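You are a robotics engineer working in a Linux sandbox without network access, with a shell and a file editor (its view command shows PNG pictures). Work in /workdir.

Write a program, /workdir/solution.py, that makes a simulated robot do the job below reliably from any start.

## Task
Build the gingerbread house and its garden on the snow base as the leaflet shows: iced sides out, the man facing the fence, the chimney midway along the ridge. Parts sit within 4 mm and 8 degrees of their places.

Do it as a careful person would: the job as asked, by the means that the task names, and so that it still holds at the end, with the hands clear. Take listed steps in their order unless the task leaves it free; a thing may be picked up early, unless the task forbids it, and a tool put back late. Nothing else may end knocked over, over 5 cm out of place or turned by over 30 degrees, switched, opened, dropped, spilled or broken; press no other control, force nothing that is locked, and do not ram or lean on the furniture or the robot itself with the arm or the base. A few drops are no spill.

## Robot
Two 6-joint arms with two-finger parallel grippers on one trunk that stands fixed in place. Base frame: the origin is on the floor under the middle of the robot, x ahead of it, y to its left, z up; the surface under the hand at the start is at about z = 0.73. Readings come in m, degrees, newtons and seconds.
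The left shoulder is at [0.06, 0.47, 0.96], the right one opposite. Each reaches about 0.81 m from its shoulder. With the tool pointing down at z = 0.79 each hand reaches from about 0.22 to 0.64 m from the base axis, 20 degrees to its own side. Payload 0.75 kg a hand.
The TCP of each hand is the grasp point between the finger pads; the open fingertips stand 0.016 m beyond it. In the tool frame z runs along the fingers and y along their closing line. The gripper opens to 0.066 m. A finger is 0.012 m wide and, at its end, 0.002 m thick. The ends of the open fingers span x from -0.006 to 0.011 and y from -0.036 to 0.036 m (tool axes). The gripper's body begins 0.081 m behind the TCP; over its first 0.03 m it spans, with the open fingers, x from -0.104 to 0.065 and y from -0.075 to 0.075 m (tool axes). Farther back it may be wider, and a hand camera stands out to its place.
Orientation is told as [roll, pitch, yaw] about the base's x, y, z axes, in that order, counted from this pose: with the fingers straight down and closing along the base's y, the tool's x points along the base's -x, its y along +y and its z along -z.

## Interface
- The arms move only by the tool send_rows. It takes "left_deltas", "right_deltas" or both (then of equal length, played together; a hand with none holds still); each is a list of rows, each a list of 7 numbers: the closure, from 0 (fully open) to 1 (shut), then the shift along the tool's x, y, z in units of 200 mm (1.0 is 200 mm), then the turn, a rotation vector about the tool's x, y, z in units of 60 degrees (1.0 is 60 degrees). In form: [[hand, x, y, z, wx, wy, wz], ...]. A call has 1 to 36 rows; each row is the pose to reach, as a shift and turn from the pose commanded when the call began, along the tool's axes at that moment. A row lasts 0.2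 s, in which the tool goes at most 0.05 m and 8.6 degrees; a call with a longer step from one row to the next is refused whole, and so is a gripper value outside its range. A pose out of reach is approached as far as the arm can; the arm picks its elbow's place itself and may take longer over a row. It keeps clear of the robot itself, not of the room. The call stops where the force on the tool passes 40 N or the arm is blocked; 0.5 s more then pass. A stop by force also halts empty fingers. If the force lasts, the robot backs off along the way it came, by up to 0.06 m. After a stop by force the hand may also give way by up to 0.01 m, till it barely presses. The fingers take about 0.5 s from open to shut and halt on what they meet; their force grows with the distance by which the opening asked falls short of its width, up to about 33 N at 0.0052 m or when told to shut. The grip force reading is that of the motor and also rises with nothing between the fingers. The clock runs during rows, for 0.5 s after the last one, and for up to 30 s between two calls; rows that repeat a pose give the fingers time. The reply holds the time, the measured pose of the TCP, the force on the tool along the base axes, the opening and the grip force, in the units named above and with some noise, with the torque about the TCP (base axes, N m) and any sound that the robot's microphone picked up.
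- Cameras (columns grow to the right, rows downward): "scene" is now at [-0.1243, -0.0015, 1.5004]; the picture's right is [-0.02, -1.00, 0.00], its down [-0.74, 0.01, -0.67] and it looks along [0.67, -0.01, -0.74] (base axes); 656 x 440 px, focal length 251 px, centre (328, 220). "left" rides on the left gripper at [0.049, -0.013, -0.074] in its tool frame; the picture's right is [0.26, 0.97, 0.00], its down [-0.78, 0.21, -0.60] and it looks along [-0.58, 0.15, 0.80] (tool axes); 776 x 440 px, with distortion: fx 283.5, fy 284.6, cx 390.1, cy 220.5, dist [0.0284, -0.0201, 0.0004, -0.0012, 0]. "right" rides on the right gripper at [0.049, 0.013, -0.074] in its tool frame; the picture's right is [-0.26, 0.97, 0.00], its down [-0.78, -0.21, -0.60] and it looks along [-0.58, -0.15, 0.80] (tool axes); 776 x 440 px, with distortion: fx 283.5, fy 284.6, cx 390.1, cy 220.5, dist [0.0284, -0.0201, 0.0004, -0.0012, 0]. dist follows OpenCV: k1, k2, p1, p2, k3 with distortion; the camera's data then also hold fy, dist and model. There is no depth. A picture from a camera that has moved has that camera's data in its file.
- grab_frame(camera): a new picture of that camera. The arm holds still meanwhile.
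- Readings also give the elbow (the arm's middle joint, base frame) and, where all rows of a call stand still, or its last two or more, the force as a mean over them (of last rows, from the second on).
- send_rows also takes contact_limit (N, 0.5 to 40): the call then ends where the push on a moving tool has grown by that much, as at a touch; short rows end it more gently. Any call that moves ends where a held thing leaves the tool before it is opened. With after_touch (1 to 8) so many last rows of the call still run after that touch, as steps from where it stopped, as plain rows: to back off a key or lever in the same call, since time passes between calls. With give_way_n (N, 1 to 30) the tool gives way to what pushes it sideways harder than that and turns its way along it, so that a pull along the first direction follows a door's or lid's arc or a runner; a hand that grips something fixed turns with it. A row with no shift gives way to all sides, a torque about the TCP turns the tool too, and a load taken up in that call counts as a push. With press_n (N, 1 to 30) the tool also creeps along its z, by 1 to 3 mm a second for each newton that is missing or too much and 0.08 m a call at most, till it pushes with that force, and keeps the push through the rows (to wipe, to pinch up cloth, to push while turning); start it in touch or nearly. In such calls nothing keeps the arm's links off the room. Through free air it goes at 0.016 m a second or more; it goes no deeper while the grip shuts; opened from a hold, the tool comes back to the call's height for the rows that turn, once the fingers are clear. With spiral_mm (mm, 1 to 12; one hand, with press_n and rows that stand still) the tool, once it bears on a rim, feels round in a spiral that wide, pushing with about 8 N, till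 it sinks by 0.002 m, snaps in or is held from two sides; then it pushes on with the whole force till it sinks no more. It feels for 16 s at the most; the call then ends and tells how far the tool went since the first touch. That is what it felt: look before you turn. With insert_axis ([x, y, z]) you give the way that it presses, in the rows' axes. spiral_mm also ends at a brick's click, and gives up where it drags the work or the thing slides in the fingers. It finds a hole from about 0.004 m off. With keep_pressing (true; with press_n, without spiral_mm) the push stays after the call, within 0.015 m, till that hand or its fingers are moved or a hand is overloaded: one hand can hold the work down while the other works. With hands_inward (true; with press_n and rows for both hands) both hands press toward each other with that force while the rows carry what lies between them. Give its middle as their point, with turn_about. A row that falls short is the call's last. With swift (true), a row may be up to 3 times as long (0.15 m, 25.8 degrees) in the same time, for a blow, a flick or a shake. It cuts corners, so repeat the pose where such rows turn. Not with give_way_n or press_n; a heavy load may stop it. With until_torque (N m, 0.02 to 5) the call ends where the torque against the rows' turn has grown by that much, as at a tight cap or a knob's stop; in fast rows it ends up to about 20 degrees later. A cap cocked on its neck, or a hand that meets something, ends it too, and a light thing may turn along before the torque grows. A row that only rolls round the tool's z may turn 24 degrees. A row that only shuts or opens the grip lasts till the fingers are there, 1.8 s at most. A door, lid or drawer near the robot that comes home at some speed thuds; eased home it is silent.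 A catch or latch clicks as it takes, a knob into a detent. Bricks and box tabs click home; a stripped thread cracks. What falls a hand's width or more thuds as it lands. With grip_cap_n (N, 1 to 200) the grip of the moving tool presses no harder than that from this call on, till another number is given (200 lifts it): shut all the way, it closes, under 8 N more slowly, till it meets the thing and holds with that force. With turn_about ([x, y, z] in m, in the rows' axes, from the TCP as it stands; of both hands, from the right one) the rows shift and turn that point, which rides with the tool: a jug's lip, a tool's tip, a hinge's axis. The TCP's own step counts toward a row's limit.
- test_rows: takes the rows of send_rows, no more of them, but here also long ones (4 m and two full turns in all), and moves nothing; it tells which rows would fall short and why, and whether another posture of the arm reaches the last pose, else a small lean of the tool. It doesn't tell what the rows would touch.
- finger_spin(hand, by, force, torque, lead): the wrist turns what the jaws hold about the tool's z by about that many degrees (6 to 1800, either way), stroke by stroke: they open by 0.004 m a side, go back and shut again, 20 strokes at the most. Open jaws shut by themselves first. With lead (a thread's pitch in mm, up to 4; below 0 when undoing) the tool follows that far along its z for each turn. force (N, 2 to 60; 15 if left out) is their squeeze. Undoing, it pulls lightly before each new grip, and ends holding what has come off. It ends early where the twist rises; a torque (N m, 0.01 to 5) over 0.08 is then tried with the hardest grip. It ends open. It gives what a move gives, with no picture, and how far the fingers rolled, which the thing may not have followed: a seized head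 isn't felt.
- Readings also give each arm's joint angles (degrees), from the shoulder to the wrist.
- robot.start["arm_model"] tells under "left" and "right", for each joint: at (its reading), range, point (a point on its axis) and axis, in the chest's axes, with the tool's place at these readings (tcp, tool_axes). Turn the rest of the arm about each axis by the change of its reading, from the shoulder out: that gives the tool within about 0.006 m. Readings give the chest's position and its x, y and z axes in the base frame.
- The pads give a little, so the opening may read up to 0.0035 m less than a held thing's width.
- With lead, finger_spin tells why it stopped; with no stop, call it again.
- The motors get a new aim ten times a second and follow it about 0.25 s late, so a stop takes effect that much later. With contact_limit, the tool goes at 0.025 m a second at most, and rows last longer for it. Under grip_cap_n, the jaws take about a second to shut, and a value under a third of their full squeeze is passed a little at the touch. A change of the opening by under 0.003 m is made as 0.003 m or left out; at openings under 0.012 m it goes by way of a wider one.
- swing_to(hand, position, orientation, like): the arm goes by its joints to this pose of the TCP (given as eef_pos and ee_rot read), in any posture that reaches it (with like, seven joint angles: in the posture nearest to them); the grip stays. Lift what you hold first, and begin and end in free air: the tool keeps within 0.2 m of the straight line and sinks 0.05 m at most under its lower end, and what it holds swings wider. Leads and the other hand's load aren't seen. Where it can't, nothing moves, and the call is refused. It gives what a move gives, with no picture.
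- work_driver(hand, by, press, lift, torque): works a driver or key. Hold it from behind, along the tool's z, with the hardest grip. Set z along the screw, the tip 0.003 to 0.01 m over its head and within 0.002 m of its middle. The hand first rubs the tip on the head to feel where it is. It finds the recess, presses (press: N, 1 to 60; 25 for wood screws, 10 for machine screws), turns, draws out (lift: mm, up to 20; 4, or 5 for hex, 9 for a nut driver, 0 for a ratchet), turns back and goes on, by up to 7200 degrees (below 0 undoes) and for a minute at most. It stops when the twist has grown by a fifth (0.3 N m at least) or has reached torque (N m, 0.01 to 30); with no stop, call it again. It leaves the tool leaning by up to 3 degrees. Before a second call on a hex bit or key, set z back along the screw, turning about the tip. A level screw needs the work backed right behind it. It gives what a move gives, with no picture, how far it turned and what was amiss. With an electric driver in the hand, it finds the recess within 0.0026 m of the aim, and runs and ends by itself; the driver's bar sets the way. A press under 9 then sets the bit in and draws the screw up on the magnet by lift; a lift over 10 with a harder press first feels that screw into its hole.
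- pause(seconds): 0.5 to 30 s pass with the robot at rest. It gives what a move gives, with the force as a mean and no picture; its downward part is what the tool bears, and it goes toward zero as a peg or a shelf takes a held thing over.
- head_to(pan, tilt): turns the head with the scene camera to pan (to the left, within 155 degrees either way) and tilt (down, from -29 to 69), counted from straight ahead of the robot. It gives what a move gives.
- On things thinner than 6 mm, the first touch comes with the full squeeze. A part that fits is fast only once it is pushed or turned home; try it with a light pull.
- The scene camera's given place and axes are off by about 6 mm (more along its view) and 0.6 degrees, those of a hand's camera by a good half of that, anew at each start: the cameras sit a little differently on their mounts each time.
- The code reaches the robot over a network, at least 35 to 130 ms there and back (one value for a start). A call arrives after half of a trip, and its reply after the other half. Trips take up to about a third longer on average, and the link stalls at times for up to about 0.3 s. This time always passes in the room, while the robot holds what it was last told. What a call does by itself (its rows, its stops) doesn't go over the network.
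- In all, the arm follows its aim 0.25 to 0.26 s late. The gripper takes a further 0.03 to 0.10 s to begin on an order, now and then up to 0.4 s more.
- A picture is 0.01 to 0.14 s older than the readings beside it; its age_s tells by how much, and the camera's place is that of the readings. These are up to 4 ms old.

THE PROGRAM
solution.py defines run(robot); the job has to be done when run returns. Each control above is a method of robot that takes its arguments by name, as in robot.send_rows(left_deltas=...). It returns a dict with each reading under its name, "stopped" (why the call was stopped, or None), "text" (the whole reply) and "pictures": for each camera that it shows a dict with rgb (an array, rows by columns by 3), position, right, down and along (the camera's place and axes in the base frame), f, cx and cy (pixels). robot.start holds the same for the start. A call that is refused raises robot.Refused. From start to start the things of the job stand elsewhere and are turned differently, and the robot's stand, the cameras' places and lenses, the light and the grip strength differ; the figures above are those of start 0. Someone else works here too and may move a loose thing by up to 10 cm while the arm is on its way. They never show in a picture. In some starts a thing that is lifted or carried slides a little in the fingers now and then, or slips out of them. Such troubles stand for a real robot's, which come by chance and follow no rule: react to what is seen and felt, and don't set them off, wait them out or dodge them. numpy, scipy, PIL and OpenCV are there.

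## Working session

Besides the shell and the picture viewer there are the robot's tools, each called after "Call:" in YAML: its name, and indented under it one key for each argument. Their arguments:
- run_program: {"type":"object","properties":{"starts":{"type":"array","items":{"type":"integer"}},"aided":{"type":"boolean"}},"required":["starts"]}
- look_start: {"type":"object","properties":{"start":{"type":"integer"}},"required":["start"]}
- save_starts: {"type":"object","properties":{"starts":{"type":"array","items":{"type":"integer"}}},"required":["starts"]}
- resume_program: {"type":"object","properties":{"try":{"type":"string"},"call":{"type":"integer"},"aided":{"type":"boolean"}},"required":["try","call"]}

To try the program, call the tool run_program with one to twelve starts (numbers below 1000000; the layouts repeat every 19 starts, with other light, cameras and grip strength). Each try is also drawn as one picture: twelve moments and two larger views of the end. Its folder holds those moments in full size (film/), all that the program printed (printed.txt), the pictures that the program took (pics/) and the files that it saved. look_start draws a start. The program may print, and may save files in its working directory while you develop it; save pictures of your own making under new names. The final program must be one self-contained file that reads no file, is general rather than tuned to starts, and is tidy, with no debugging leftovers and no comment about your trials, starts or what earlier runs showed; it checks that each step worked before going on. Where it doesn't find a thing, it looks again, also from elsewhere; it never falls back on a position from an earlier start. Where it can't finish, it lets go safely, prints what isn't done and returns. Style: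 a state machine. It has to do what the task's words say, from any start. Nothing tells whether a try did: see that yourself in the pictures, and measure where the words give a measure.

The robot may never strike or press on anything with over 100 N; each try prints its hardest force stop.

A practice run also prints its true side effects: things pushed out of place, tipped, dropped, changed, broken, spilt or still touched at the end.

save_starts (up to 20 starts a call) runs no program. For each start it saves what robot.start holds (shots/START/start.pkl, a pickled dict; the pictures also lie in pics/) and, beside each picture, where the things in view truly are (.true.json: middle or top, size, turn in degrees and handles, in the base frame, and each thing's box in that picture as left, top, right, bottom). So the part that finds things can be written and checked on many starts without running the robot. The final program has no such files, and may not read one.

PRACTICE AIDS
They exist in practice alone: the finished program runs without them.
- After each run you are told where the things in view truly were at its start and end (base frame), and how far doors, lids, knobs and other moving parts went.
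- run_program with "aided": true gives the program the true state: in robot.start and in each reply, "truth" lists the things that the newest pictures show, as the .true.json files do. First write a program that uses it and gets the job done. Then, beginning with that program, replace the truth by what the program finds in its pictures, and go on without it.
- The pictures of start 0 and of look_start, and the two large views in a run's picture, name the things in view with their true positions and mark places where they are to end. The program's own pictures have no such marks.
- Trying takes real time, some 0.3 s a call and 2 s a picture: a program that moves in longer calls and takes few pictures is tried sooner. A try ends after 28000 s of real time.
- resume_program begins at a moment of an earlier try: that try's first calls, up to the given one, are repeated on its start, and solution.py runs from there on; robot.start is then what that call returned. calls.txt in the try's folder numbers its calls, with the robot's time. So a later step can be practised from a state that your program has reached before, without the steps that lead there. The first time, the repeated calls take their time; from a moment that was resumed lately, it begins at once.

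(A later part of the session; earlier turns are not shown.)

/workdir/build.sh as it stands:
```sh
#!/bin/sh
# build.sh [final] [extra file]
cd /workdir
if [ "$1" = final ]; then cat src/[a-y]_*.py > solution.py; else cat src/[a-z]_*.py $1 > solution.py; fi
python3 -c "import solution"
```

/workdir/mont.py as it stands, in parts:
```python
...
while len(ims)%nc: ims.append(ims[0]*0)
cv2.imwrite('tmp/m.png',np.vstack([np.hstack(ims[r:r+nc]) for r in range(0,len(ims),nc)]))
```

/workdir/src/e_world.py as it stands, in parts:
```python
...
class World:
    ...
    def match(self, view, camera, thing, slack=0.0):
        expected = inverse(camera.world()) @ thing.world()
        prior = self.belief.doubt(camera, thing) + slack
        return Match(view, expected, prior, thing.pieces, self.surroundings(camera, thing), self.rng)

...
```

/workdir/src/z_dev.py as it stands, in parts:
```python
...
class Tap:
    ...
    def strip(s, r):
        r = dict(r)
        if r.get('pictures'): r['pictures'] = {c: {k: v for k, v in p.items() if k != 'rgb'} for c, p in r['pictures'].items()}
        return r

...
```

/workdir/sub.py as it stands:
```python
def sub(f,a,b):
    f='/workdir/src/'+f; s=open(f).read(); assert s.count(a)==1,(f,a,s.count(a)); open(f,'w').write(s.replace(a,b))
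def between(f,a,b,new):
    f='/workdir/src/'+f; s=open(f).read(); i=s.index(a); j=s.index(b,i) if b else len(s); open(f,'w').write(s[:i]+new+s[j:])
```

```bash
cd /workdir && cat > show.py <<'E'
import sys,pickle,cv2,numpy as np,glob
# show.py run n1,n2,... [scale] [cols] [crop x0,y0,x1,y1 | auto] [raw]
run=sys.argv[1]; L=pickle.load(open(f'runs/{run}/log.pkl','rb'))
ids=[int(t) for t in sys.argv[2].split(',')]; k=float(sys.argv[3]) if len(sys.argv)>3 else 1; nc=int(sys.argv[4]) if len(sys.argv)>4 else 2
crop=[int(t) for t in sys.argv[5].split(',')] if len(sys.argv)>5 and sys.argv[5]!='-' else None
ims=[]
for n in ids:
    f=glob.glob(f'runs/{run}/pics/{n:03d}_*.png')[0]; im=cv2.imread(f); scene='scene' in f
    im=(255*(im/255.)**0.8).astype(np.uint8)
    im=cv2.resize(im,None,fx=k,fy=k,interpolation=cv2.INTER_CUBIC if k>=1 else cv2.INTER_AREA)
    if 'raw' not in sys.argv:
      for o in L['obs']:
        if o['n']==n:
            fit=o['fit'] if o['fit'] is not None and len(o['fit'])==len(o['px']) else np.zeros(len(o['px']),bool)
            for p,g in zip(o['px'],fit): cv2.circle(im,tuple(int(v) for v in np.rint(((p+.5)*k-.5)*8)),int(4+2*k),((0,255,0) if o['ok'] else (255,255,0)) if g else (255,0,255),-1,cv2.LINE_AA,3)
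    if not scene: im=np.ascontiguousarray(im[::-1,::-1])
    im=cv2.copyMakeBorder(im,0,0,0,int(776*k+.5)-im.shape[1],cv2.BORDER_CONSTANT)
    if crop: im=np.ascontiguousarray(im[int(crop[1]*k):int(crop[3]*k),int(crop[0]*k):int(crop[2]*k)])
    cv2.putText(im,str(n),(5,18),0,0.55,(0,255,255),1); ims.append(im)
while len(ims)%nc: ims.append(ims[0]*0)
cv2.imwrite('tmp/m.png',np.vstack([np.hstack(ims[r:r+nc]) for r in range(0,len(ims),nc)]))
E
python3 - <<'E'
import pickle,glob,re,collections
for f in sorted(glob.glob('/workdir/runs/012*/log.pkl')):
    L=pickle.load(open(f,'rb')); print(f)
    for i,(n,kw,r) in enumerate(L['calls']):
        ls=[l for l in r.get('text','').split('\n') if not re.match(r'(t|left_\w+|right_\w+|left_joint angles|right_joint angles|chest \w+|head pan, tilt):',l)]
        ls=[l for l in ls if l.strip()]
        if n=='send_rows' and ls not in ([],['done']): print(i+1,ls)
    print(L['calls'][-1][2]['text'][:80],L['calls'][-1][2].keys())
E
grep -h RESULT runs/012*/printed.txt | sort -s -k2,4 | cut -c1-100
```

```text
/workdir/runs/012_start18/log.pkl
1 ["left joints allow a turn about the tool's z of: [160.0, -190.0]", "right joints allow a turn about the tool's z of: [190.0, -160.0]"]
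4 ["left joints allow a turn about the tool's z of: [170.0, -170.0]"]
6 ["left joints allow a turn about the tool's z of: [210.0, -140.0]"]
8 ["left joints allow a turn about the tool's z of: [140.0, -210.0]"]
10 ["left joints allow a turn about the tool's z of: [160.0, -190.0]"]
11 ["right joints allow a turn about the tool's z of: [170.0, -170.0]"]
13 ["right joints allow a turn about the tool's z of: [210.0, -130.0]"]
15 ["right joints allow a turn about the tool's z of: [140.0, -200.0]"]
17 ["right joints allow a turn about the tool's z of: [190.0, -150.0]"]
18 ["left joints allow a turn about the tool's z of: [220.0, -120.0]"]
20 ["left joints allow a turn about the tool's z of: [220.0, -120.0]"]
22 ["left joints allow a turn about the tool's z of: [220.0, -120.0]"]
23 ["left joints allow a turn about the tool's z of: [220.0, -120.0]"]
24 ["right joints allow a turn about the tool's z of: [110.0, -230.0]"]
26 ["right joints allow a turn about the tool's z of: [110.0, -230.0]"]
28 ["right joints allow a turn about the tool's z of: [110.0, -230.0]"]
29 ["right joints allow a turn about the tool's z of: [110.0, -230.0]"]
30 ["left joints allow a turn about the tool's z of: [300.0, -40.0]", "right joints allow a turn about the tool's z of: [220.0, -120.0]"]
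31 ["left joints allow a turn about the tool's z of: [300.0, -40.0]", "right joints allow a turn about the tool's z of: [220.0, -130.0]"]
34 ["right joints allow a turn about the tool's z of: [190.0, -150.0]"]
35 ["left joints allow a turn about the tool's z of: [280.0, -60.0]"]
37 ["left joints allow a turn about the tool's z of: [280.0, -60.0]"]
39 ["left joints allow a turn about the tool's z of: [280.0, -60.0]"]
40 ["left joints allow a turn about the tool's z of: [280.0, -60.0]"]
41 ['left_mean force: [0.72, -0.07, 6.65]', 'right_mean force: [1.79, -0.17, 0.92]', "left joints allow a turn about the tool's z of: [280.0, -60.0]"]
42 ["left joints allow a turn about the tool's z of: [280.0, -60.0]"]
44 ["left joints allow a turn about the tool's z of: [200.0, -140.0]"]
46 ["left joints allow a turn about the tool's z of: [200.0, -140.0]"]
48 ["left joints allow a turn about the tool's z of: [200.0, -140.0]"]
49 ["left joints allow a turn about the tool's z of: [200.0, -140.0]"]
50 ["left joints allow a turn about the tool's z of: [200.0, -140.0]"]
52 ['left_mean force: [-0.13, 0.34, 3.46]', 'right_mean force: [0.98, -0.18, 0.12]', "left joints allow a turn about the tool's z of: [200.0, -140.0]"]
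53 ["left joints allow a turn about the tool's z of: [200.0, -140.0]"]
55 ["left joints allow a turn about the tool's z of: [170.0, -170.0]"]
57 ["left joints allow a turn about the tool's z of: [100.0, -240.0]"]
59 ["left joints allow a turn about the tool's z of: [100.0, -240.0]"]
61 ["left joints allow a turn about the tool's z of: [100.0, -250.0]"]
62 ["left joints allow a turn about the tool's z of: [100.0, -250.0]"]
63 ['left_mean force: [1.56, 0.14, 4.82]', 'right_mean force: [0.45, 0.15, -0.15]', "left joints allow a turn about the tool's z of: [100.0, -250.0]"]
64 ["left joints allow a turn about the tool's z of: [100.0, -240.0]"]
66 ["left joints allow a turn about the tool's z of: [210.0, -130.0]"]
68 ["left joints allow a turn about the tool's z of: [210.0, -130.0]"]
70 ["left joints allow a turn about the tool's z of: [210.0, -130.0]"]
71 ["left joints allow a turn about the tool's z of: [210.0, -130.0]"]
72 ["left joints allow a turn about the tool's z of: [210.0, -130.0]"]
73 ["left joints allow a turn about the tool's z of: [210.0, -130.0]"]
75 ['left_mean force: [-1.08, 1.18, 1.62]', 'right_mean force: [0.68, -0.11, 0.31]', "left joints allow a turn about the tool's z of: [210.0, -130.0]"]
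76 ["left joints allow a turn about the tool's z of: [210.0, -130.0]"]
78 ["left joints allow a turn about the tool's z of: [170.0, -170.0]"]
80 ["left joints allow a turn about the tool's z of: [280.0, -60.0]"]
82 ["left joints allow a turn about the tool's z of: [280.0, -60.0]"]
84 ["left joints allow a turn about the tool's z of: [280.0, -60.0]"]
85 ["left joints allow a turn about the tool's z of: [280.0, -60.0]"]
86 ['left_mean force: [-4.51, 1.49, 0.88]', 'right_mean force: [-0.12, -0.27, 0.27]', "left joints allow a turn about the tool's z of: [280.0, -60.0]"]
87 ["left joints allow a turn about the tool's z of: [280.0, -60.0]"]
89 ["left joints allow a turn about the tool's z of: [110.0, -230.0]"]
91 ["left joints allow a turn about the tool's z of: [110.0, -230.0]"]
93 ["left joints allow a turn about the tool's z of: [110.0, -230.0]"]
94 ["left joints allow a turn about the tool's z of: [110.0, -230.0]"]
95 ["left joints allow a turn about the tool's z of: [110.0, -230.0]"]
97 ["left joints allow a turn about the tool's z of: [110.0, -230.0]"]
98 ["left joints allow a turn about the tool's z of: [110.0, -230.0]"]
99 ["left joints allow a turn about the tool's z of: [110.0, -230.0]"]
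100 ["left joints allow a turn about the tool's z of: [110.0, -240.0]"]
102 ['left_mean force: [0.87, -0.68, 1.6]', 'right_mean force: [0.18, 0.02, -0.31]', "left joints allow a turn about the tool's z of: [110.0, -240.0]"]
103 ["left joints allow a turn about the tool's z of: [110.0, -240.0]"]
105 ["left joints allow a turn about the tool's z of: [170.0, -170.0]"]
107 ["left joints allow a turn about the tool's z of: [90.0, -250.0]"]
109 ["left joints allow a turn about the tool's z of: [90.0, -250.0]"]
111 ["left joints allow a turn about the tool's z of: [90.0, -250.0]"]
112 ["left joints allow a turn about the tool's z of: [90.0, -250.0]"]
113 ["left joints allow a turn about the tool's z of: [90.0, -250.0]"]
114 ["left joints allow a turn about the tool's z of: [90.0, -250.0]"]
115 ['left_mean force: [-6.0, 0.99, -0.42]', 'right_mean force: [-0.06, 0.0, 0.07]', "left joints allow a turn about the tool's z of: [90.0, -250.0]"]
116 ["left joints allow a turn about the tool's z of: [90.0, -250.0]"]
118 ["left joints allow a turn about the tool's z of: [110.0, -230.0]"]
120 ["left joints allow a turn about the tool's z of: [110.0, -230.0]"]
122 ["left joints allow a turn about the tool's z of: [110.0, -230.0]"]
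123 ["left joints allow a turn about the tool's z of: [110.0, -230.0]"]
124 ["left joints allow a turn about the tool's z of: [110.0, -230.0]"]
125 ["left joints allow a turn about the tool's z of: [110.0, -230.0]"]
127 ['left_mean force: [0.62, -0.24, 1.54]', 'right_mean force: [0.12, 0.07, 0.0]', "left joints allow a turn about the tool's z of: [110.0, -230.0]"]
128 ["left joints allow a turn about the tool's z of: [110.0, -230.0]"]
130 ["left joints allow a turn about the tool's z of: [170.0, -170.0]"]
132 ["left joints allow a turn about the tool's z of: [290.0, -50.0]"]
134 ["left joints allow a turn about the tool's z of: [300.0, -50.0]"]
136 ["left joints allow a turn about the tool's z of: [300.0, -50.0]"]
137 ["left joints allow a turn about the tool's z of: [300.0, -50.0]"]
138 ['left_mean force: [-0.89, 0.17, 2.72]', 'right_mean force: [0.09, 0.07, 0.08]', "left joints allow a turn about the tool's z of: [300.0, -50.0]"]
139 ["left joints allow a turn about the tool's z of: [300.0, -50.0]"]
141 ["left joints allow a turn about the tool's z of: [220.0, -120.0]"]
143 ["left joints allow a turn about the tool's z of: [220.0, -120.0]"]
145 ["left joints allow a turn about the tool's z of: [220.0, -120.0]"]
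146 ["left joints allow a turn about the tool's z of: [220.0, -120.0]"]
147 ["left joints allow a turn about the tool's z of: [220.0, -120.0]"]
148 ["left joints allow a turn about the tool's z of: [220.0, -120.0]"]
150 ['left_mean force: [-3.95, 6.37, 0.4]', 'right_mean force: [-0.13, 0.1, -0.21]', "left joints allow a turn about the tool's z of: [220.0, -120.0]"]
151 ["left joints allow a turn about the tool's z of: [210.0, -130.0]"]
153 ["left joints allow a turn about the tool's z of: [170.0, -170.0]"]
155 ["left joints allow a turn about the tool's z of: [100.0, -240.0]"]
157 ["left joints allow a turn about the tool's z of: [100.0, -240.0]"]
159 ["left joints allow a turn about the tool's z of: [100.0, -240.0]"]
160 ["left joints allow a turn about the tool's z of: [100.0, -240.0]"]
161 ["left joints allow a turn about the tool's z of: [100.0, -240.0]"]
162 ['left_mean force: [2.66, -0.69, -0.4]', 'right_mean force: [0.19, -0.23, 0.2]', "left joints allow a turn about the tool's z of: [100.0, -240.0]"]
163 ["left joints allow a turn about the tool's z of: [100.0, -240.0]"]
165 ["left joints allow a turn about the tool's z of: [170.0, -170.0]"]
167 ["left joints allow a turn about the tool's z of: [170.0, -170.0]"]
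169 ["left joints allow a turn about the tool's z of: [170.0, -170.0]"]
170 ["left joints allow a turn about the tool's z of: [170.0, -170.0]"]
171 ["left joints allow a turn about the tool's z of: [170.0, -170.0]"]
172 ["left joints allow a turn about the tool's z of: [170.0, -170.0]"]
174 ["left joints allow a turn about the tool's z of: [170.0, -170.0]"]
176 ["left joints allow a turn about the tool's z of: [170.0, -170.0]"]
177 ["left joints allow a turn about the tool's z of: [170.0, -170.0]"]
178 ["left joints allow a turn about the tool's z of: [170.0, -170.0]"]
179 ["left joints allow a turn about the tool's z of: [170.0, -170.0]"]
181 ["left joints allow a turn about the tool's z of: [170.0, -170.0]"]
183 ["left joints allow a turn about the tool's z of: [170.0, -170.0]"]
184 ["left joints allow a turn about the tool's z of: [170.0, -170.0]"]
185 ["left joints allow a turn about the tool's z of: [170.0, -170.0]"]
186 ["left joints allow a turn about the tool's z of: [170.0, -170.0]"]
188 ["left joints allow a turn about the tool's z of: [170.0, -170.0]"]
190 ["left joints allow a turn about the tool's z of: [170.0, -170.0]"]
191 ["left joints allow a turn about the tool's z of: [170.0, -170.0]"]
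192 ["left joints allow a turn about the tool's z of: [170.0, -170.0]"]
193 ["left joints allow a turn about the tool's z of: [170.0, -170.0]"]
195 ["left joints allow a turn about the tool's z of: [170.0, -170.0]"]
197 ["left joints allow a turn about the tool's z of: [170.0, -170.0]"]
198 ["left joints allow a turn about the tool's z of: [170.0, -170.0]"]
199 ["left joints allow a turn about the tool's z of: [170.0, -170.0]"]
200 ["left joints allow a turn about the tool's z of: [170.0, -170.0]"]
202 ["left joints allow a turn about the tool's z of: [170.0, -170.0]"]
204 ["left joints allow a turn about the tool's z of: [170.0, -170.0]"]
205 ["left joints allow a turn about the tool's z of: [170.0, -170.0]"]
206 ["left joints allow a turn about the tool's z of: [170.0, -170.0]"]
207 ["left joints allow a turn about the tool's z of: [170.0, -170.0]"]
209 ['left_mean force: [1.51, -1.44, 2.18]', 'right_mean force: [0.14, 0.05, 0.07]', "left joints allow a turn about the tool's z of: [170.0, -170.0]"]
210 ["left joints allow a turn about the tool's z of: [170.0, -170.0]"]
212 ["left joints allow a turn about the tool's z of: [170.0, -170.0]"]
214 ["left joints allow a turn about the tool's z of: [160.0, -180.0]"]
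215 ["left joints allow a turn about the tool's z of: [100.0, -250.0]"]
217 ["left joints allow a turn about the tool's z of: [90.0, -250.0]"]
219 ["left joints allow a turn about the tool's z of: [90.0, -250.0]"]
220 ["left joints allow a turn about the tool's z of: [90.0, -250.0]"]
221 ["left joints allow a turn about the tool's z of: [90.0, -250.0]"]
222 ["left joints allow a turn about the tool's z of: [90.0, -250.0]"]
223 ["right joints allow a turn about the tool's z of: [30.0, -320.0]"]
225 ["right joints allow a turn about the tool's z of: [30.0, -320.0]"]
227 ["right joints allow a turn about the tool's z of: [30.0, -320.0]"]
228 ["right joints allow a turn about the tool's z of: [30.0, -320.0]"]
229 ["left joints allow a turn about the tool's z of: [210.0, -140.0]", "right joints allow a turn about the tool's z of: [110.0, -240.0]"]
230 ["left joints allow a turn about the tool's z of: [210.0, -140.0]", "right joints allow a turn about the tool's z of: [100.0, -240.0]"]
233 ["left joints allow a turn about the tool's z of: [160.0, -180.0]"]
234 ["right joints allow a turn about the tool's z of: [150.0, -200.0]"]
236 ["right joints allow a turn about the tool's z of: [150.0, -200.0]"]
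238 ["right joints allow a turn about the tool's z of: [150.0, -200.0]"]
239 ["right joints allow a turn about the tool's z of: [150.0, -200.0]"]
240 ['left_mean force: [1.72, 0.29, 0.46]', 'right_mean force: [-2.82, -0.83, 1.1]', "right joints allow a turn about the tool's z of: [150.0, -200.0]"]
241 ["right joints allow a turn about the tool's z of: [150.0, -190.0]"]
243 ["right joints allow a turn about the tool's z of: [170.0, -180.0]"]
245 ["right joints allow a turn about the tool's z of: [170.0, -180.0]"]
247 ["right joints allow a turn about the tool's z of: [170.0, -180.0]"]
248 ["right joints allow a turn about the tool's z of: [170.0, -180.0]"]
249 ["right joints allow a turn about the tool's z of: [170.0, -180.0]"]
251 ["right joints allow a turn about the tool's z of: [170.0, -180.0]"]
253 ["right joints allow a turn about the tool's z of: [170.0, -180.0]"]
254 ["right joints allow a turn about the tool's z of: [170.0, -180.0]"]
255 ["right joints allow a turn about the tool's z of: [170.0, -180.0]"]
256 ["right joints allow a turn about the tool's z of: [170.0, -180.0]"]
258 ['left_mean force: [0.52, -0.32, 0.51]', 'right_mean force: [-2.57, -3.79, -0.23]', "right joints allow a turn about the tool's z of: [170.0, -180.0]"]
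259 ["right joints allow a turn about the tool's z of: [170.0, -180.0]", 'heard: thud']
261 ["right joints allow a turn about the tool's z of: [170.0, -170.0]"]
263 ["right joints allow a turn about the tool's z of: [230.0, -110.0]"]
265 ["right joints allow a turn about the tool's z of: [240.0, -110.0]"]
267 ["right joints allow a turn about the tool's z of: [240.0, -110.0]"]
268 ["right joints allow a turn about the tool's z of: [240.0, -110.0]"]
269 ['left_mean force: [0.7, 0.42, 0.17]', 'right_mean force: [0.38, -0.74, 3.19]', "right joints allow a turn about the tool's z of: [240.0, -110.0]"]
270 ["right joints allow a turn about the tool's z of: [230.0, -110.0]"]
272 ["right joints allow a turn about the tool's z of: [250.0, -90.0]"]
274 ["right joints allow a turn about the tool's z of: [250.0, -90.0]"]
276 ["right joints allow a turn about the tool's z of: [250.0, -90.0]"]
277 ["right joints allow a turn about the tool's z of: [250.0, -90.0]"]
278 ["right joints allow a turn about the tool's z of: [250.0, -90.0]"]
279 ["right joints allow a turn about the tool's z of: [250.0, -90.0]"]
281 ['left_mean force: [0.43, -0.04, -0.1]', 'right_mean force: [-0.21, -1.44, 2.95]', "right joints allow a turn about the tool's z of: [250.0, -90.0]"]
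< truncated lines 188-1109 >
...out the tool's z of: [190.0, -160.0]"]
4 ["left joints allow a turn about the tool's z of: [170.0, -170.0]"]
6 ["left joints allow a turn about the tool's z of: [200.0, -140.0]"]
8 ["left joints allow a turn about the tool's z of: [140.0, -210.0]"]
10 ["left joints allow a turn about the tool's z of: [160.0, -190.0]"]
11 ["right joints allow a turn about the tool's z of: [170.0, -170.0]"]
13 ["right joints allow a turn about the tool's z of: [200.0, -140.0]"]
15 ["right joints allow a turn about the tool's z of: [140.0, -210.0]"]
17 ["right joints allow a turn about the tool's z of: [180.0, -160.0]"]
18 ["left joints allow a turn about the tool's z of: [210.0, -130.0]"]
20 ["left joints allow a turn about the tool's z of: [220.0, -130.0]"]
22 ["left joints allow a turn about the tool's z of: [220.0, -130.0]"]
23 ["left joints allow a turn about the tool's z of: [220.0, -130.0]"]
24 ["right joints allow a turn about the tool's z of: [120.0, -230.0]"]
26 ["right joints allow a turn about the tool's z of: [120.0, -220.0]"]
28 ["right joints allow a turn about the tool's z of: [120.0, -220.0]"]
29 ["right joints allow a turn about the tool's z of: [120.0, -220.0]"]
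30 ["left joints allow a turn about the tool's z of: [90.0, -250.0]", "right joints allow a turn about the tool's z of: [30.0, -320.0]"]
31 ["left joints allow a turn about the tool's z of: [100.0, -250.0]", "right joints allow a turn about the tool's z of: [30.0, -320.0]"]
34 ["right joints allow a turn about the tool's z of: [190.0, -160.0]"]
35 ["left joints allow a turn about the tool's z of: [280.0, -60.0]"]
37 ["left joints allow a turn about the tool's z of: [280.0, -60.0]"]
39 ["left joints allow a turn about the tool's z of: [280.0, -60.0]"]
40 ["left joints allow a turn about the tool's z of: [280.0, -60.0]"]
41 ['left_mean force: [-1.38, 0.74, 1.42]', 'right_mean force: [1.64, -0.21, 0.21]', "left joints allow a turn about the tool's z of: [280.0, -60.0]"]
42 ["left joints allow a turn about the tool's z of: [280.0, -60.0]"]
44 ["left joints allow a turn about the tool's z of: [220.0, -130.0]"]
46 ["left joints allow a turn about the tool's z of: [220.0, -130.0]"]
48 ["left joints allow a turn about the tool's z of: [220.0, -130.0]"]
49 ["left joints allow a turn about the tool's z of: [220.0, -130.0]"]
50 ["left joints allow a turn about the tool's z of: [220.0, -120.0]"]
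51 ["left joints allow a turn about the tool's z of: [220.0, -120.0]"]
53 ['left_mean force: [-2.16, 1.58, -0.06]', 'right_mean force: [0.73, -0.11, -0.23]', "left joints allow a turn about the tool's z of: [220.0, -120.0]"]
54 ["left joints allow a turn about the tool's z of: [220.0, -120.0]"]
56 ["left joints allow a turn about the tool's z of: [170.0, -170.0]"]
58 ["left joints allow a turn about the tool's z of: [90.0, -250.0]"]
60 ["left joints allow a turn about the tool's z of: [90.0, -250.0]"]
62 ["left joints allow a turn about the tool's z of: [90.0, -260.0]"]
63 ["left joints allow a turn about the tool's z of: [90.0, -260.0]"]
64 ['left_mean force: [0.82, 0.06, 4.25]', 'right_mean force: [0.75, -0.28, -0.15]', "left joints allow a turn about the tool's z of: [90.0, -260.0]"]
65 ["left joints allow a turn about the tool's z of: [90.0, -250.0]"]
67 ["left joints allow a turn about the tool's z of: [230.0, -110.0]"]
69 ["left joints allow a turn about the tool's z of: [230.0, -110.0]"]
71 ["left joints allow a turn about the tool's z of: [230.0, -110.0]"]
72 ["left joints allow a turn about the tool's z of: [230.0, -110.0]"]
73 ["left joints allow a turn about the tool's z of: [230.0, -110.0]"]
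74 ["left joints allow a turn about the tool's z of: [230.0, -110.0]"]
76 ['left_mean force: [-1.86, 1.8, -0.3]', 'right_mean force: [-0.05, -0.07, 0.1]', "left joints allow a turn about the tool's z of: [230.0, -110.0]"]
77 ["left joints allow a turn about the tool's z of: [230.0, -110.0]"]
79 ["left joints allow a turn about the tool's z of: [170.0, -170.0]"]
81 ["left joints allow a turn about the tool's z of: [280.0, -60.0]"]
83 ["left joints allow a turn about the tool's z of: [280.0, -60.0]"]
85 ["left joints allow a turn about the tool's z of: [280.0, -60.0]"]
86 ["left joints allow a turn about the tool's z of: [280.0, -60.0]"]
87 ['left_mean force: [-2.26, 0.48, 2.24]', 'right_mean force: [0.21, -0.18, 0.18]', "left joints allow a turn about the tool's z of: [280.0, -60.0]"]
88 ["left joints allow a turn about the tool's z of: [280.0, -60.0]"]
90 ["left joints allow a turn about the tool's z of: [120.0, -220.0]"]
92 ["left joints allow a turn about the tool's z of: [120.0, -220.0]"]
94 ["left joints allow a turn about the tool's z of: [120.0, -220.0]"]
95 ["left joints allow a turn about the tool's z of: [120.0, -220.0]"]
96 ["left joints allow a turn about the tool's z of: [120.0, -220.0]"]
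97 ["left joints allow a turn about the tool's z of: [120.0, -220.0]"]
99 ["left joints allow a turn about the tool's z of: [120.0, -220.0]"]
100 ["left joints allow a turn about the tool's z of: [120.0, -220.0]"]
101 ["left joints allow a turn about the tool's z of: [120.0, -220.0]"]
103 ["left joints allow a turn about the tool's z of: [120.0, -220.0]"]
104 ["left joints allow a turn about the tool's z of: [120.0, -220.0]"]
105 ["left joints allow a turn about the tool's z of: [120.0, -220.0]"]
106 ["left joints allow a turn about the tool's z of: [120.0, -220.0]"]
108 ["left joints allow a turn about the tool's z of: [120.0, -220.0]"]
109 ["left joints allow a turn about the tool's z of: [120.0, -220.0]"]
110 ["left joints allow a turn about the tool's z of: [120.0, -220.0]"]
112 ["left joints allow a turn about the tool's z of: [120.0, -220.0]"]
114 ["left joints allow a turn about the tool's z of: [120.0, -220.0]"]
115 ["left joints allow a turn about the tool's z of: [120.0, -220.0]"]
116 ["left joints allow a turn about the tool's z of: [120.0, -220.0]"]
118 ["left joints allow a turn about the tool's z of: [120.0, -220.0]"]
120 ["left joints allow a turn about the tool's z of: [120.0, -220.0]"]
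121 ["left joints allow a turn about the tool's z of: [120.0, -220.0]"]
122 ["left joints allow a turn about the tool's z of: [120.0, -220.0]"]
123 ['left_mean force: [-2.35, 1.43, -0.34]', 'right_mean force: [0.22, 0.04, -0.03]', "left joints allow a turn about the tool's z of: [120.0, -220.0]"]
124 ["left joints allow a turn about the tool's z of: [120.0, -220.0]"]
126 ["left joints allow a turn about the tool's z of: [170.0, -170.0]"]
128 ["left joints allow a turn about the tool's z of: [90.0, -250.0]"]
130 ["left joints allow a turn about the tool's z of: [90.0, -250.0]"]
132 ["left joints allow a turn about the tool's z of: [90.0, -250.0]"]
133 ["left joints allow a turn about the tool's z of: [90.0, -250.0]"]
134 ['left_mean force: [2.91, -0.11, 5.64]', 'right_mean force: [0.25, -0.04, -0.23]', "left joints allow a turn about the tool's z of: [90.0, -250.0]"]
135 ["left joints allow a turn about the tool's z of: [90.0, -250.0]"]
137 ["left joints allow a turn about the tool's z of: [130.0, -210.0]"]
139 ["left joints allow a turn about the tool's z of: [130.0, -210.0]"]
141 ["left joints allow a turn about the tool's z of: [130.0, -210.0]"]
142 ["left joints allow a turn about the tool's z of: [130.0, -210.0]"]
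143 ["left joints allow a turn about the tool's z of: [130.0, -210.0]"]
145 ['left_mean force: [-0.52, 0.7, 0.13]', 'right_mean force: [-0.05, -0.27, -0.13]', "left joints allow a turn about the tool's z of: [130.0, -210.0]"]
146 ["left joints allow a turn about the tool's z of: [130.0, -210.0]"]
148 ["left joints allow a turn about the tool's z of: [170.0, -170.0]"]
150 ["left joints allow a turn about the tool's z of: [300.0, -50.0]"]
152 ["left joints allow a turn about the tool's z of: [300.0, -40.0]"]
154 ["left joints allow a turn about the tool's z of: [300.0, -40.0]"]
155 ["left joints allow a turn about the tool's z of: [300.0, -40.0]"]
156 ['left_mean force: [4.88, -3.18, -0.72]', 'right_mean force: [-0.06, 0.01, -0.15]', "left joints allow a turn about the tool's z of: [300.0, -40.0]"]
157 ["left joints allow a turn about the tool's z of: [300.0, -40.0]"]
159 ["left joints allow a turn about the tool's z of: [230.0, -120.0]"]
161 ["left joints allow a turn about the tool's z of: [230.0, -120.0]"]
163 ["left joints allow a turn about the tool's z of: [220.0, -120.0]"]
164 ["left joints allow a turn about the tool's z of: [220.0, -120.0]"]
165 ["left joints allow a turn about the tool's z of: [220.0, -120.0]"]
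166 ["left joints allow a turn about the tool's z of: [230.0, -120.0]"]
168 ["left joints allow a turn about the tool's z of: [230.0, -120.0]"]
169 ["left joints allow a turn about the tool's z of: [220.0, -120.0]"]
170 ["left joints allow a turn about the tool's z of: [230.0, -120.0]"]
172 ["left joints allow a turn about the tool's z of: [230.0, -120.0]"]
173 ["left joints allow a turn about the tool's z of: [230.0, -120.0]"]
174 ["left joints allow a turn about the tool's z of: [230.0, -120.0]"]
175 ["left joints allow a turn about the tool's z of: [230.0, -120.0]"]
177 ["left joints allow a turn about the tool's z of: [230.0, -120.0]"]
178 ["left joints allow a turn about the tool's z of: [230.0, -120.0]"]
179 ["left joints allow a turn about the tool's z of: [220.0, -120.0]"]
180 ["left joints allow a turn about the tool's z of: [230.0, -120.0]"]
182 ["left joints allow a turn about the tool's z of: [230.0, -120.0]"]
183 ["left joints allow a turn about the tool's z of: [230.0, -120.0]"]
184 ["left joints allow a turn about the tool's z of: [220.0, -120.0]"]
185 ["left joints allow a turn about the tool's z of: [230.0, -120.0]"]
187 ["left joints allow a turn about the tool's z of: [230.0, -120.0]"]
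188 ["left joints allow a turn about the tool's z of: [230.0, -120.0]"]
189 ["left joints allow a turn about the tool's z of: [230.0, -120.0]"]
190 ['left_mean force: [0.09, 0.04, -0.12]', 'right_mean force: [-0.03, -0.18, -0.07]', "left joints allow a turn about the tool's z of: [220.0, -120.0]"]
191 ["left joints allow a turn about the tool's z of: [220.0, -120.0]"]
193 ["left joints allow a turn about the tool's z of: [170.0, -170.0]"]
195 ["left joints allow a turn about the tool's z of: [100.0, -240.0]"]
197 ["left joints allow a turn about the tool's z of: [100.0, -240.0]"]
199 ["left joints allow a turn about the tool's z of: [100.0, -240.0]"]
200 ["left joints allow a turn about the tool's z of: [100.0, -240.0]"]
201 ['left_mean force: [-0.69, -0.14, 3.34]', 'right_mean force: [0.12, -0.1, 0.02]', "left joints allow a turn about the tool's z of: [100.0, -240.0]"]
202 ["left joints allow a turn about the tool's z of: [100.0, -240.0]"]
204 ["left joints allow a turn about the tool's z of: [110.0, -230.0]", 'heard: thud', 'stopped in row 10 (left hand): the held thing left the tool; the commanded pose is now the measured one']
205 ["left joints allow a turn about the tool's z of: [160.0, -190.0]"]
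t: 318.6
left_eef_pos: [0.2477, 0.5154, 1.0508]
left_ee_rot: [-1.4, 0.8, 0.5]
le dict_keys(['stopped', 'text', 't', 'left_eef_pos', 'left_ee_rot', 'left_contact_force', 'left_ft_torque', 'left_opening', 'left_gripper_force', 'left_joint angles', 'left_elbow', 'right_eef_pos', 'right_ee_rot', 'right_contact_force', 'right_ft_torque', 'right_opening', 'right_gripper_force', 'right_joint angles', 'right_elbow', "left joints allow a turn about the tool's z of", 'chest position', 'chest axes', 'head pan, tilt', 'truth', 'pictures'])
    RESULT back gable [1.1 0.3] [-0.4  0.2  1.2 -0.2 -0.3 -0.1]
    RESULT back gable [1.3 0.7] [-0.9  1.2  0.6 -0.2  0.2 -0.6]
    RESULT back gable [1.5 0.2] [-1.2  0.9  0.9  0.  -0.  -0.2]
    RESULT back gable [15.6  4. ] [-4.9  1.3 10.7  4.  -0.1 -0.1]
    RESULT back gable [2.1 0.4] [-2.   0.7  1.  -0.1 -0.4 -0.2]
    RESULT chimney [0.9 1.3] [-0.1  0.5 -0.9  0.3 -1.1 -0.4]
    RESULT chimney [2.2 0. ] [ 0.6  0.  -2.1  0.   0.   0. ]
    RESULT chimney [5.3 9.1] [-5.5 -4.   2.1  0.2 -0.8 -9.1]
    RESULT chimney [8.5 0.7] [-5.8 -4.7  3.8  0.7  0.  -0.1]
    RESULT front gable [0.2 0.7] [-0.1 -0.  -0.8  0.7  0.1  0.1]
    RESULT front gable [0.4 0.4] [ 0.7 -0.1  0.4 -0.2 -0.1  0.3]
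    RESULT front gable [1.2 0.2] [ 0.8  0.9 -0.1  0.2 -0.1  0. ]
    RESULT front gable [1.3 0.4] [ 1.2  1.  -0.1 -0.  -0.2  0.4]
    RESULT front gable [1.8 0.9] [ 1.3  1.7 -0.5  0.5 -0.2  0.7]
    RESULT left forked tree half [1.  1.4] [-0.8  0.6 -0.2  0.2  1.3  0.2]
    RESULT left forked tree half [0.9 0.7] [ 0.1  0.6  0.9 -0.5  0.5  0.2]
    RESULT left forked tree half [0.7 2.4] [-0.2  0.3  0.5 -0.2  2.3  0.5]
    RESULT left forked tree half [0.8 1.3] [-0.5  0.5 -0.   0.6  1.1  0.2]
    RESULT left pointed tree half [2.2 1.3] [-1.3 -0.5  0.5  0.2  0.3  1.3]
    RESULT left pointed tree half [4.5 1.3] [ 0.3  4.5 -0.1  0.5 -1.1 -0.2]
    RESULT left pointed tree half [3.2 3.9] [-1.4 -0.1  3.2 -1.   3.7  0.8]
    RESULT left pointed tree half [2. 3.] [-0.7 -0.6  0.3 -0.3  2.4  1.8]
    RESULT left roof panel [0.9 0.6] [ 0.1 -0.7  0.4  0.3 -0.5 -0.1]
    RESULT left roof panel [1.5 0.4] [-0.1 -1.1  0.8  0.3 -0.   0.1]
    RESULT left roof panel [2.7 1.1] [ 1.8 -0.9  0.9  0.3 -0.9 -0.6]
    RESULT left roof panel [1.6 0.9] [-1.2 -1.   0.6  0.4 -0.7 -0.3]
    RESULT left roof panel [6.8 0. ] [-6.5  1.4 -1.4  0.   0.   0. ]
    RESULT left wall [0.3 0.5] [ 0.1 -0.1  0.2  0.1 -0.3  0.4]
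    RESULT left wall [0.4 0.4] [ 0.5 -0.  -0.2  0.2 -0.3  0.1]
    RESULT left wall [0.6 0.4] [-0.3 -0.3  0.2  0.3 -0.1  0.3]
    RESULT left wall [0.7 0.4] [-0.4  0.1 -0.6  0.1  0.2  0.3]
    RESULT left wall [0.7 0.4] [ 0.4 -0.3 -0.6  0.1 -0.   0.4]
    RESULT left wall [0.9 0.4] [-0.5 -0.1 -0.8  0.3 -0.2  0.3]
    RESULT right forked tree half [ 6.2 15.1] [ 2.   5.4  1.6  0.1 -0.3 15.1]
    RESULT right forked tree half [3.8 0.9] [-0.8  3.5  1.1  0.8 -0.5 -0.2]
    RESULT right forked tree half [2.9 2. ] [-1.5 -1.2  1.4  1.4  1.3  0.6]
    RESULT right forked tree half [1.5 2.5] [-0.7  1.   0.9 -0.8  2.2  0.7]
    RESULT right pointed tree half [1.2 1.7] [ 0.6 -0.7 -0.9 -0.1  0.3  1.6]
    RESULT right pointed tree half [1.9 2. ] [-0.6  0.3  0.2  0.1  0.1  2. ]
    RESULT right pointed tree half [5.2 2.1] [-2.8 -3.7 -1.9  0.6 -1.9  0.9]
    RESULT right pointed tree half [5.4 0. ] [-4.7 -0.  -2.7  0.   0.   0. ]
    RESULT right roof panel [4.  3.4] [-0.6 -2.2  4.2 -1.7  0.3 -2.9]
    RESULT right roof panel [2.4 1.2] [-0.8  1.9 -2.   1.   0.7  0.2]
    RESULT right roof panel [2.6 1.3] [-2.7 -1.5  0.2  0.3 -0.9 -0.9]
    RESULT right roof panel [7. 0.] [-4.7  3.7 -3.7  0.   0.   0. ]
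    RESULT right wall [0.4 0.4] [-0.   0.   0.5 -0.3 -0.2 -0.2]
    RESULT right wall [0.5 0.7] [-0.4  0.4  0.2 -0.4 -0.6 -0.2]
    RESULT right wall [0.6 0.6] [ 0.4 -0.   0.5 -0.4  0.4 -0.2]
    RESULT right wall [0.6 0.3] [-0.6 -0.2  0.3 -0.3 -0.  -0. ]
    RESULT right wall [0.7 0.6] [ 0.3  0.3  0.6 -0.2  0.5 -0.2]
    RESULT right wall [0.7 0.3] [-0.2  0.4  0.6 -0.3 -0.2  0. ]
```

```bash
cd /workdir
python3 - <<'E'
import pickle,glob,re
for f in sorted(glob.glob('/workdir/runs/012*/log.pkl')):
    L=pickle.load(open(f,'rb')); st=L['states']
    print(f[14:26],[(i+1,re.findall('heard: .*',r.get('text',''))[0][7:],[s for s in st if s[2]<=i][-1][:2]) for i,(n,kw,r) in enumerate(L['calls']) if 'heard' in r.get('text','')])
    print('   ',[(i+1,r['right_opening'],r['right_gripper_force'],r['right_contact_force']) for i,(n,kw,r) in list(enumerate(L['calls']))[-3:] if 'right_opening' in r])
E
sed -n '/^BRING \[back gable/,/^CHOOSE/p' runs/012_start8/printed.txt | cut -c1-110 | head -50
```

```text
012_start18/ [(259, 'thud', ('release', 'chimney'))]
    [(388, 0.039, 0.1, [-3.7, -0.6, 1.6]), (389, 0.016, 31.6, [-3.6, -0.4, 1.7]), (390, 0.0154, 31.8, [1.7, 0.0, 1.1])]
012_start2/l [(398, 'thud', ('finish', 'left lollipop'))]
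    [(397, 0.018, 21.4, [-5.2, -1.7, 3.1]), (398, 0.0171, 21.7, [-5.3, -0.5, 1.6]), (399, 0.0171, 21.7, [2.7, -0.6, 0.8])]
012_start4/l []
    [(85, 0.0, 24.3, [0.5, -0.4, -0.5]), (86, 0.0, 24.1, [-0.3, 0.4, 0.3]), (87, 0.0, 24.1, [0.7, 0.5, -0.8])]
012_start5/l []
    [(376, 0.039, 0.0, [-4.7, -0.2, 1.3]), (377, 0.0181, 30.7, [-3.1, -1.0, 0.2]), (378, 0.0173, 31.2, [1.7, 0.0, 1.2])]
012_start7/l []
    [(378, 0.0387, 0.0, [-2.3, -1.7, 1.1]), (379, 0.017, 32.8, [-4.3, -2.1, 2.2]), (380, 0.0166, 33.2, [3.2, -0.4, 0.8])]
012_start8/l [(204, 'thud', ('bring', 'right roof panel'))]
    [(204, 0.0, 25.9, [-0.7, 0.6, -0.6]), (205, 0.0, 25.5, [0.1, 0.0, 0.2])]
BRING [back gable] call 89 t=145 real=233
      #91 base ok q0.95 s64/68 z1.4 [-1.1 -0.7  0.4 -0.2 -0.1 -0. ]
      #91 wall NO q0.00 s0/0 z0.0 [-0. -0. -0.  0.  0.  0.]
      #91 wall ok q0.91 s32/35 z1.2 [ 0.3 -0.3  0.1  0.3  0.1  0. ]
      #91 back gable ok q0.93 s23/25 z1.1 [ 0.8 -0.7 -0.1 -0.  -0.1 -1.3]
    held [-2.6  0.1 -0.6  0.  -4.7 -0.1] 5.6
INSERT [back gable] call 91 t=152 real=245
      #93 base ok q0.95 s72/78 z1.0 [ 0.3 -0.2  0.  -0.  -0.1 -0. ]
      #93 wall NO q0.00 s0/0 z0.0 [-0.  0.  0.  0.  0.  0.]
      #93 wall ok q0.92 s33/36 z1.0 [-0.3  0.  -0.   0.   0.1  0. ]
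      #93 back gable ok q0.98 s25/25 z0.8 [ 0.3  0.6 -0.2 -0.1  0.   0. ]
      seat #94 [ 0.  36.2  1.  -0.2  0.1  0.1] [0.7, 0.1, 1.1]
      seat #96 [-5.3 32.1 -0.2 -0.4 -0.3 -0.8] [2.9, -2.8, 7.8]
      #98 base ok q0.94 s73/77 z0.3 [-0.4  0.1  0.1  0.  -0.  -0. ]
      #98 wall NO q0.00 s0/0 z0.0 [0. 0. 0. 0. 0. 0.]
      #98 wall ok q0.93 s33/36 z1.7 [-0.1 -0.2 -0.2  0.   0.5 -0.1]
      #98 back gable ok q0.91 s21/25 z3.3 [ 0.7  1.   0.   0.1 -0.2  0.8]
      seat #99 [ 0.1 34.7 -0.4  0.2  0.   0.1] [7.3, -3.3, -1.4]
      seat #100 [-2.3 30.9  2.6 -0.2  0.4 -1. ] [0.4, 0.5, 9.2]
      #102 base ok q0.95 s68/71 z1.0 [ 0.2  0.2  0.4  0.  -0.1 -0.1]
      #102 wall NO q0.00 s0/0 z0.0 [0. 0. 0. 0. 0. 0.]
      #102 wall ok q0.93 s35/37 z1.9 [-0.2 -0.3  0.2  0.1  0.6  0.1]
      #102 back gable ok q0.84 s21/26 z2.4 [ 0.5  0.3 -0.4  0.3 -0.1  0.5]
      seat #103 [-0.9 37.9  0.2 -0.1 -0.2 -0.1] [5.7, -3.6, -0.9]
      seat #105 [-5.7 32.5  1.  -0.7  0.  -1. ] [3.6, -1.8, 10.5]
      #107 base ok q0.96 s68/72 z0.8 [-0.1 -0.6 -0.2  0.   0.1  0. ]
      #107 wall NO q0.00 s0/0 z0.0 [-0. -0.  0.  0.  0.  0.]
      #107 wall ok q0.95 s35/38 z1.2 [ 0.2 -0.2  0.1 -0.2 -0.2  0. ]
      #107 back gable ok q0.94 s22/24 z1.9 [ 0.6  0.5 -0.  -0.1 -0.1  0.8]
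      seat #108 [ 0.7 32.8 -0.2  0.1 -0.1  0.2] [1.8, -0.5, 1.3]
      seat #109 [-0.3 27.3  0.1  0.1 -0.2 -0.2] [0.7, -0.1, 0.9]
      #111 base ok q0.96 s67/69 z0.8 [-0.1  0.2 -0.1 -0.1  0.1  0. ]
      #111 wall NO q0.00 s0/0 z0.0 [-0. -0. -0.  0.  0.  0.]
      #111 wall ok q0.94 s27/29 z0.7 [ 0.3  0.3  1.9  3.  -1.1  0.2]
      #111 back gable ok q0.91 s25/27 z1.3 [ 0.6  0.8 -0.2 -0.   0.   0.4]
      seat #111 [ 1.9  3.5 -0.8  0.1  0.2  0.1] 
      #113 base ok q0.95 s63/66 z0.3 [-0.  -0.3 -0.1  0.  -0.   0. ]
      #113 wall NO q0.00 s0/0 z0.0 [-0.  0. -0.  0.  0.  0.]
      #113 wall ok q0.94 s34/39 z0.6 [ 0.1 -0.8 -1.  -2.7  0.2 -0.1]
      #113 back gable ok q0.97 s23/24 z0.6 [ 0.3  0.5 -0.  -0.1  0.   0.1]
      seat #114 [-0.5 39.7  0.6 -0.2  0.  -0. ] [3.9, -3.1, -0.6]
      seat #115 [ 0.1 25.5  0.1 -0.2 -0.2 -0.1] [0.5, -0.1, 1.9]
      #117 base ok q0.96 s68/69 z0.9 [-0.   0.6  0.  -0.1 -0.  -0. ]
      #117 wall NO q0.00 s0/0 z0.0 [ 0. -0.  0.  0.  0.  0.]
      #117 wall ok q0.89 s26/29 z0.6 [ 0.7  0.7  1.1  2.5 -0.4 -0. ]
      #117 back gable ok q0.92 s24/27 z1.6 [ 0.5  0.6 -0.1 -0.  -0.1  0.5]
      seat #117 [ 2.6  3.2  0.2 -0.3 -0.   0.3] 
      #119 base ok q0.98 s59/62 z0.5 [-0.1 -0.3  0.2  0.  -0.  -0. ]
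      #119 wall NO q0.00 s0/0 z0.0 [-0.  0. -0.  0.  0.  0.]
      #119 wall ok q0.94 s37/40 z0.6 [-0.  -0.6 -1.2 -2.6  0.3  0. ]
```

```bash
cd /workdir && python3 show.py 012_start8 88,93,98,111 1.15 2
```

```text
Traceback (most recent call last):
  File "/workdir/show.py", line 8, in <module>
    f=glob.glob(f'runs/{run}/pics/{n:03d}_*.png')[0]; im=cv2.imread(f); scene='scene' in f
      ~~~~~~~~~~~~~~~~~~~~~~~~~~~~~~~~~~~~~~~~~~~^^^
IndexError: list index out of range
```

View /workdir/tmp/m.png

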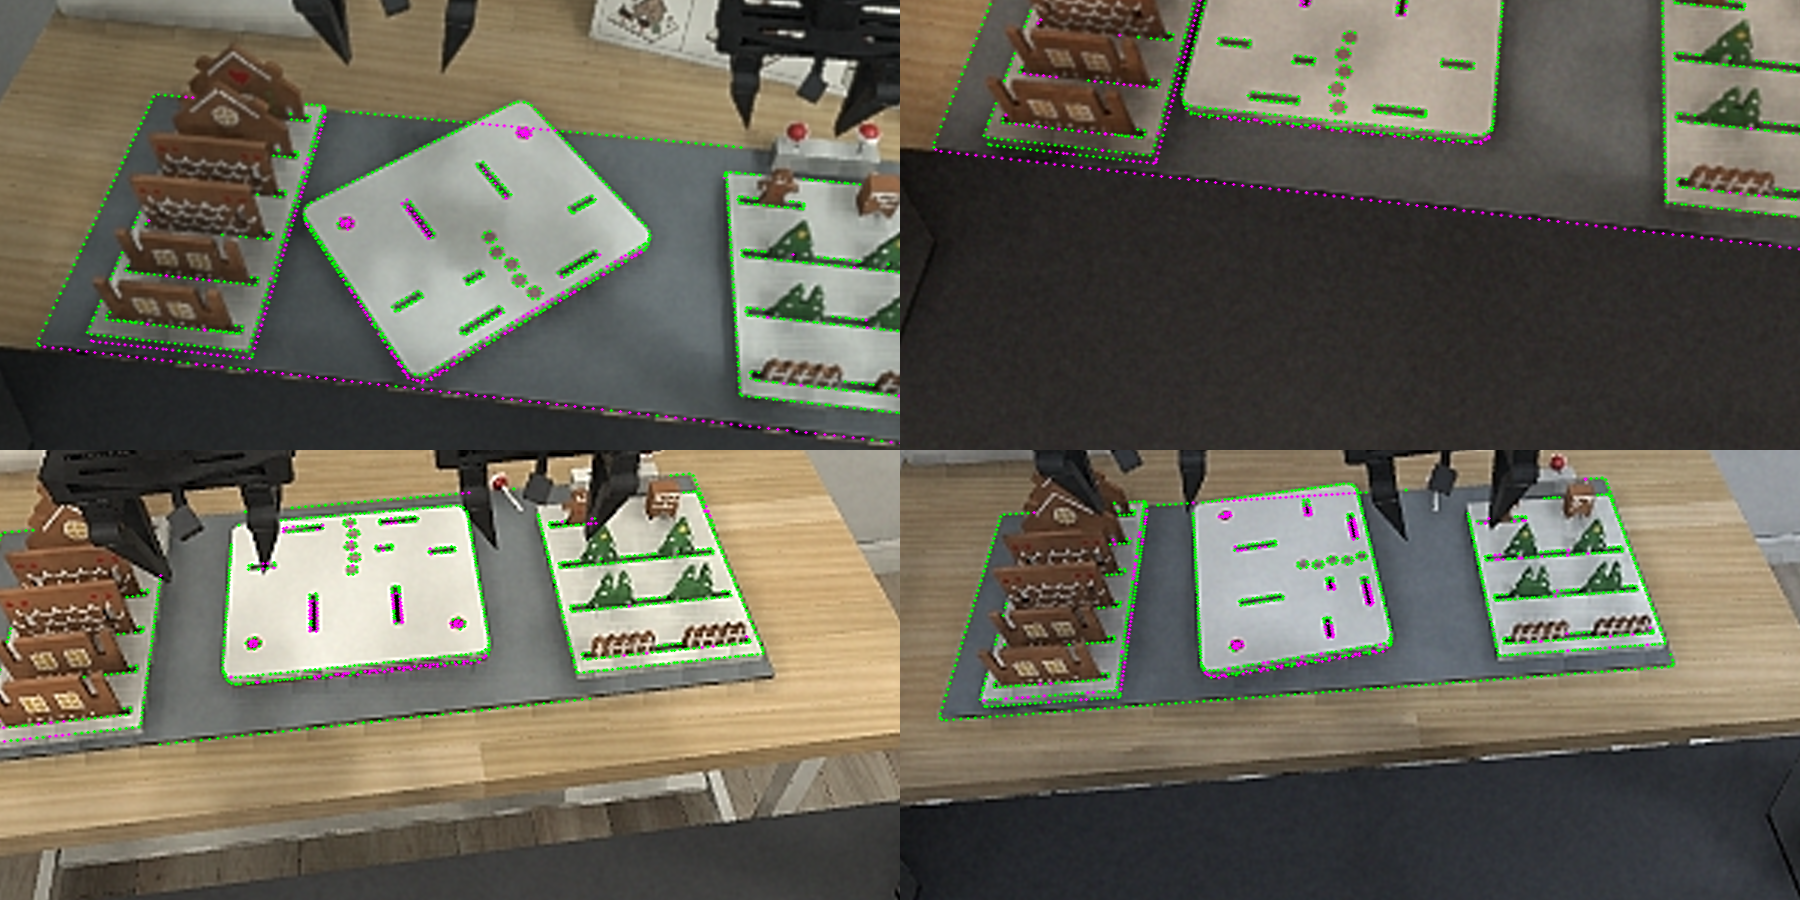

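```bash
cd /workdir && ls runs/012_start8/pics/*.png | sed 's/.*\///' | tr '\n' ' ' | cut -c1-700; echo; ls runs/012_start2/pics/*.png | wc -l; head -8 runs/012_start8/calls.txt | cut -c1-150; du -sh runs; df -h /workdir | tail -1; python3 -c "
import pickle
L=pickle.load(open('runs/012_start8/log.pkl','rb')); print([i+1 for i,c in enumerate(L['calls']) if c[0]=='grab_frame'][:45])"
```

```text
000_left.png 000_right.png 000_scene.png 004_scene.png 007_left.png 009_left.png 012_left.png 016_right.png 018_right.png 021_right.png 026_left.png 028_left.png 033_right.png 035_right.png 041_left.png 042_right.png 047_left.png 049_left.png 055_left.png 058_left.png 060_left.png 066_left.png 069_left.png 072_left.png 074_left.png 076_left.png 082_left.png 085_left.png 087_left.png 093_left.png 096_left.png 099_left.png 101_left.png 103_left.png 109_left.png 112_left.png 114_left.png 119_left.png 124_left.png 130_left.png 134_left.png 137_left.png 141_left.png 144_left.png 150_left.png 153_left.png 155_left.png 157_left.png 163_left.png 165_left.png 167_left.png 172_left.png 175_left.png 17

134
1 3.9 s send_rows
2 5.0 s head_to
3 5.1 s grab_frame
4 11.3 s send_rows
5 11.4 s grab_frame
6 14.5 s send_rows
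7 14.5 s grab_frame
8 17.8 s send_rows
499M	runs
/dev/vda        252G  2.1G   80G   3% /
[3, 5, 7, 9, 12, 14, 16, 19, 21, 25, 27, 32, 33, 36, 38, 43, 45, 47, 52, 55, 57, 59, 61, 66, 68, 70, 75, 78, 80, 82, 84, 89, 91, 93, 98, 102, 107, 111, 113, 117, 119, 125, 127, 129, 131]
```

```bash
cd /workdir && python3 - <<'E'
s=open('show.py').read()
s=s.replace("ims=[]\n","ims=[]; files=dict(zip([i+1 for i,c in enumerate(L['calls']) if c[0]=='grab_frame'],sorted([f for f in glob.glob(f'runs/{run}/pics/*.png') if '/000_' not in f],key=lambda f:int(f.split('/')[-1].split('_')[0]))))\n",1)
s=s.replace("f=glob.glob(f'runs/{run}/pics/{n:03d}_*.png')[0]","f=files[n]")
open('show.py','w').write(s)
E
python3 show.py 012_start8 89,93,98,111 1.15 2
```

```text
(no output)
```

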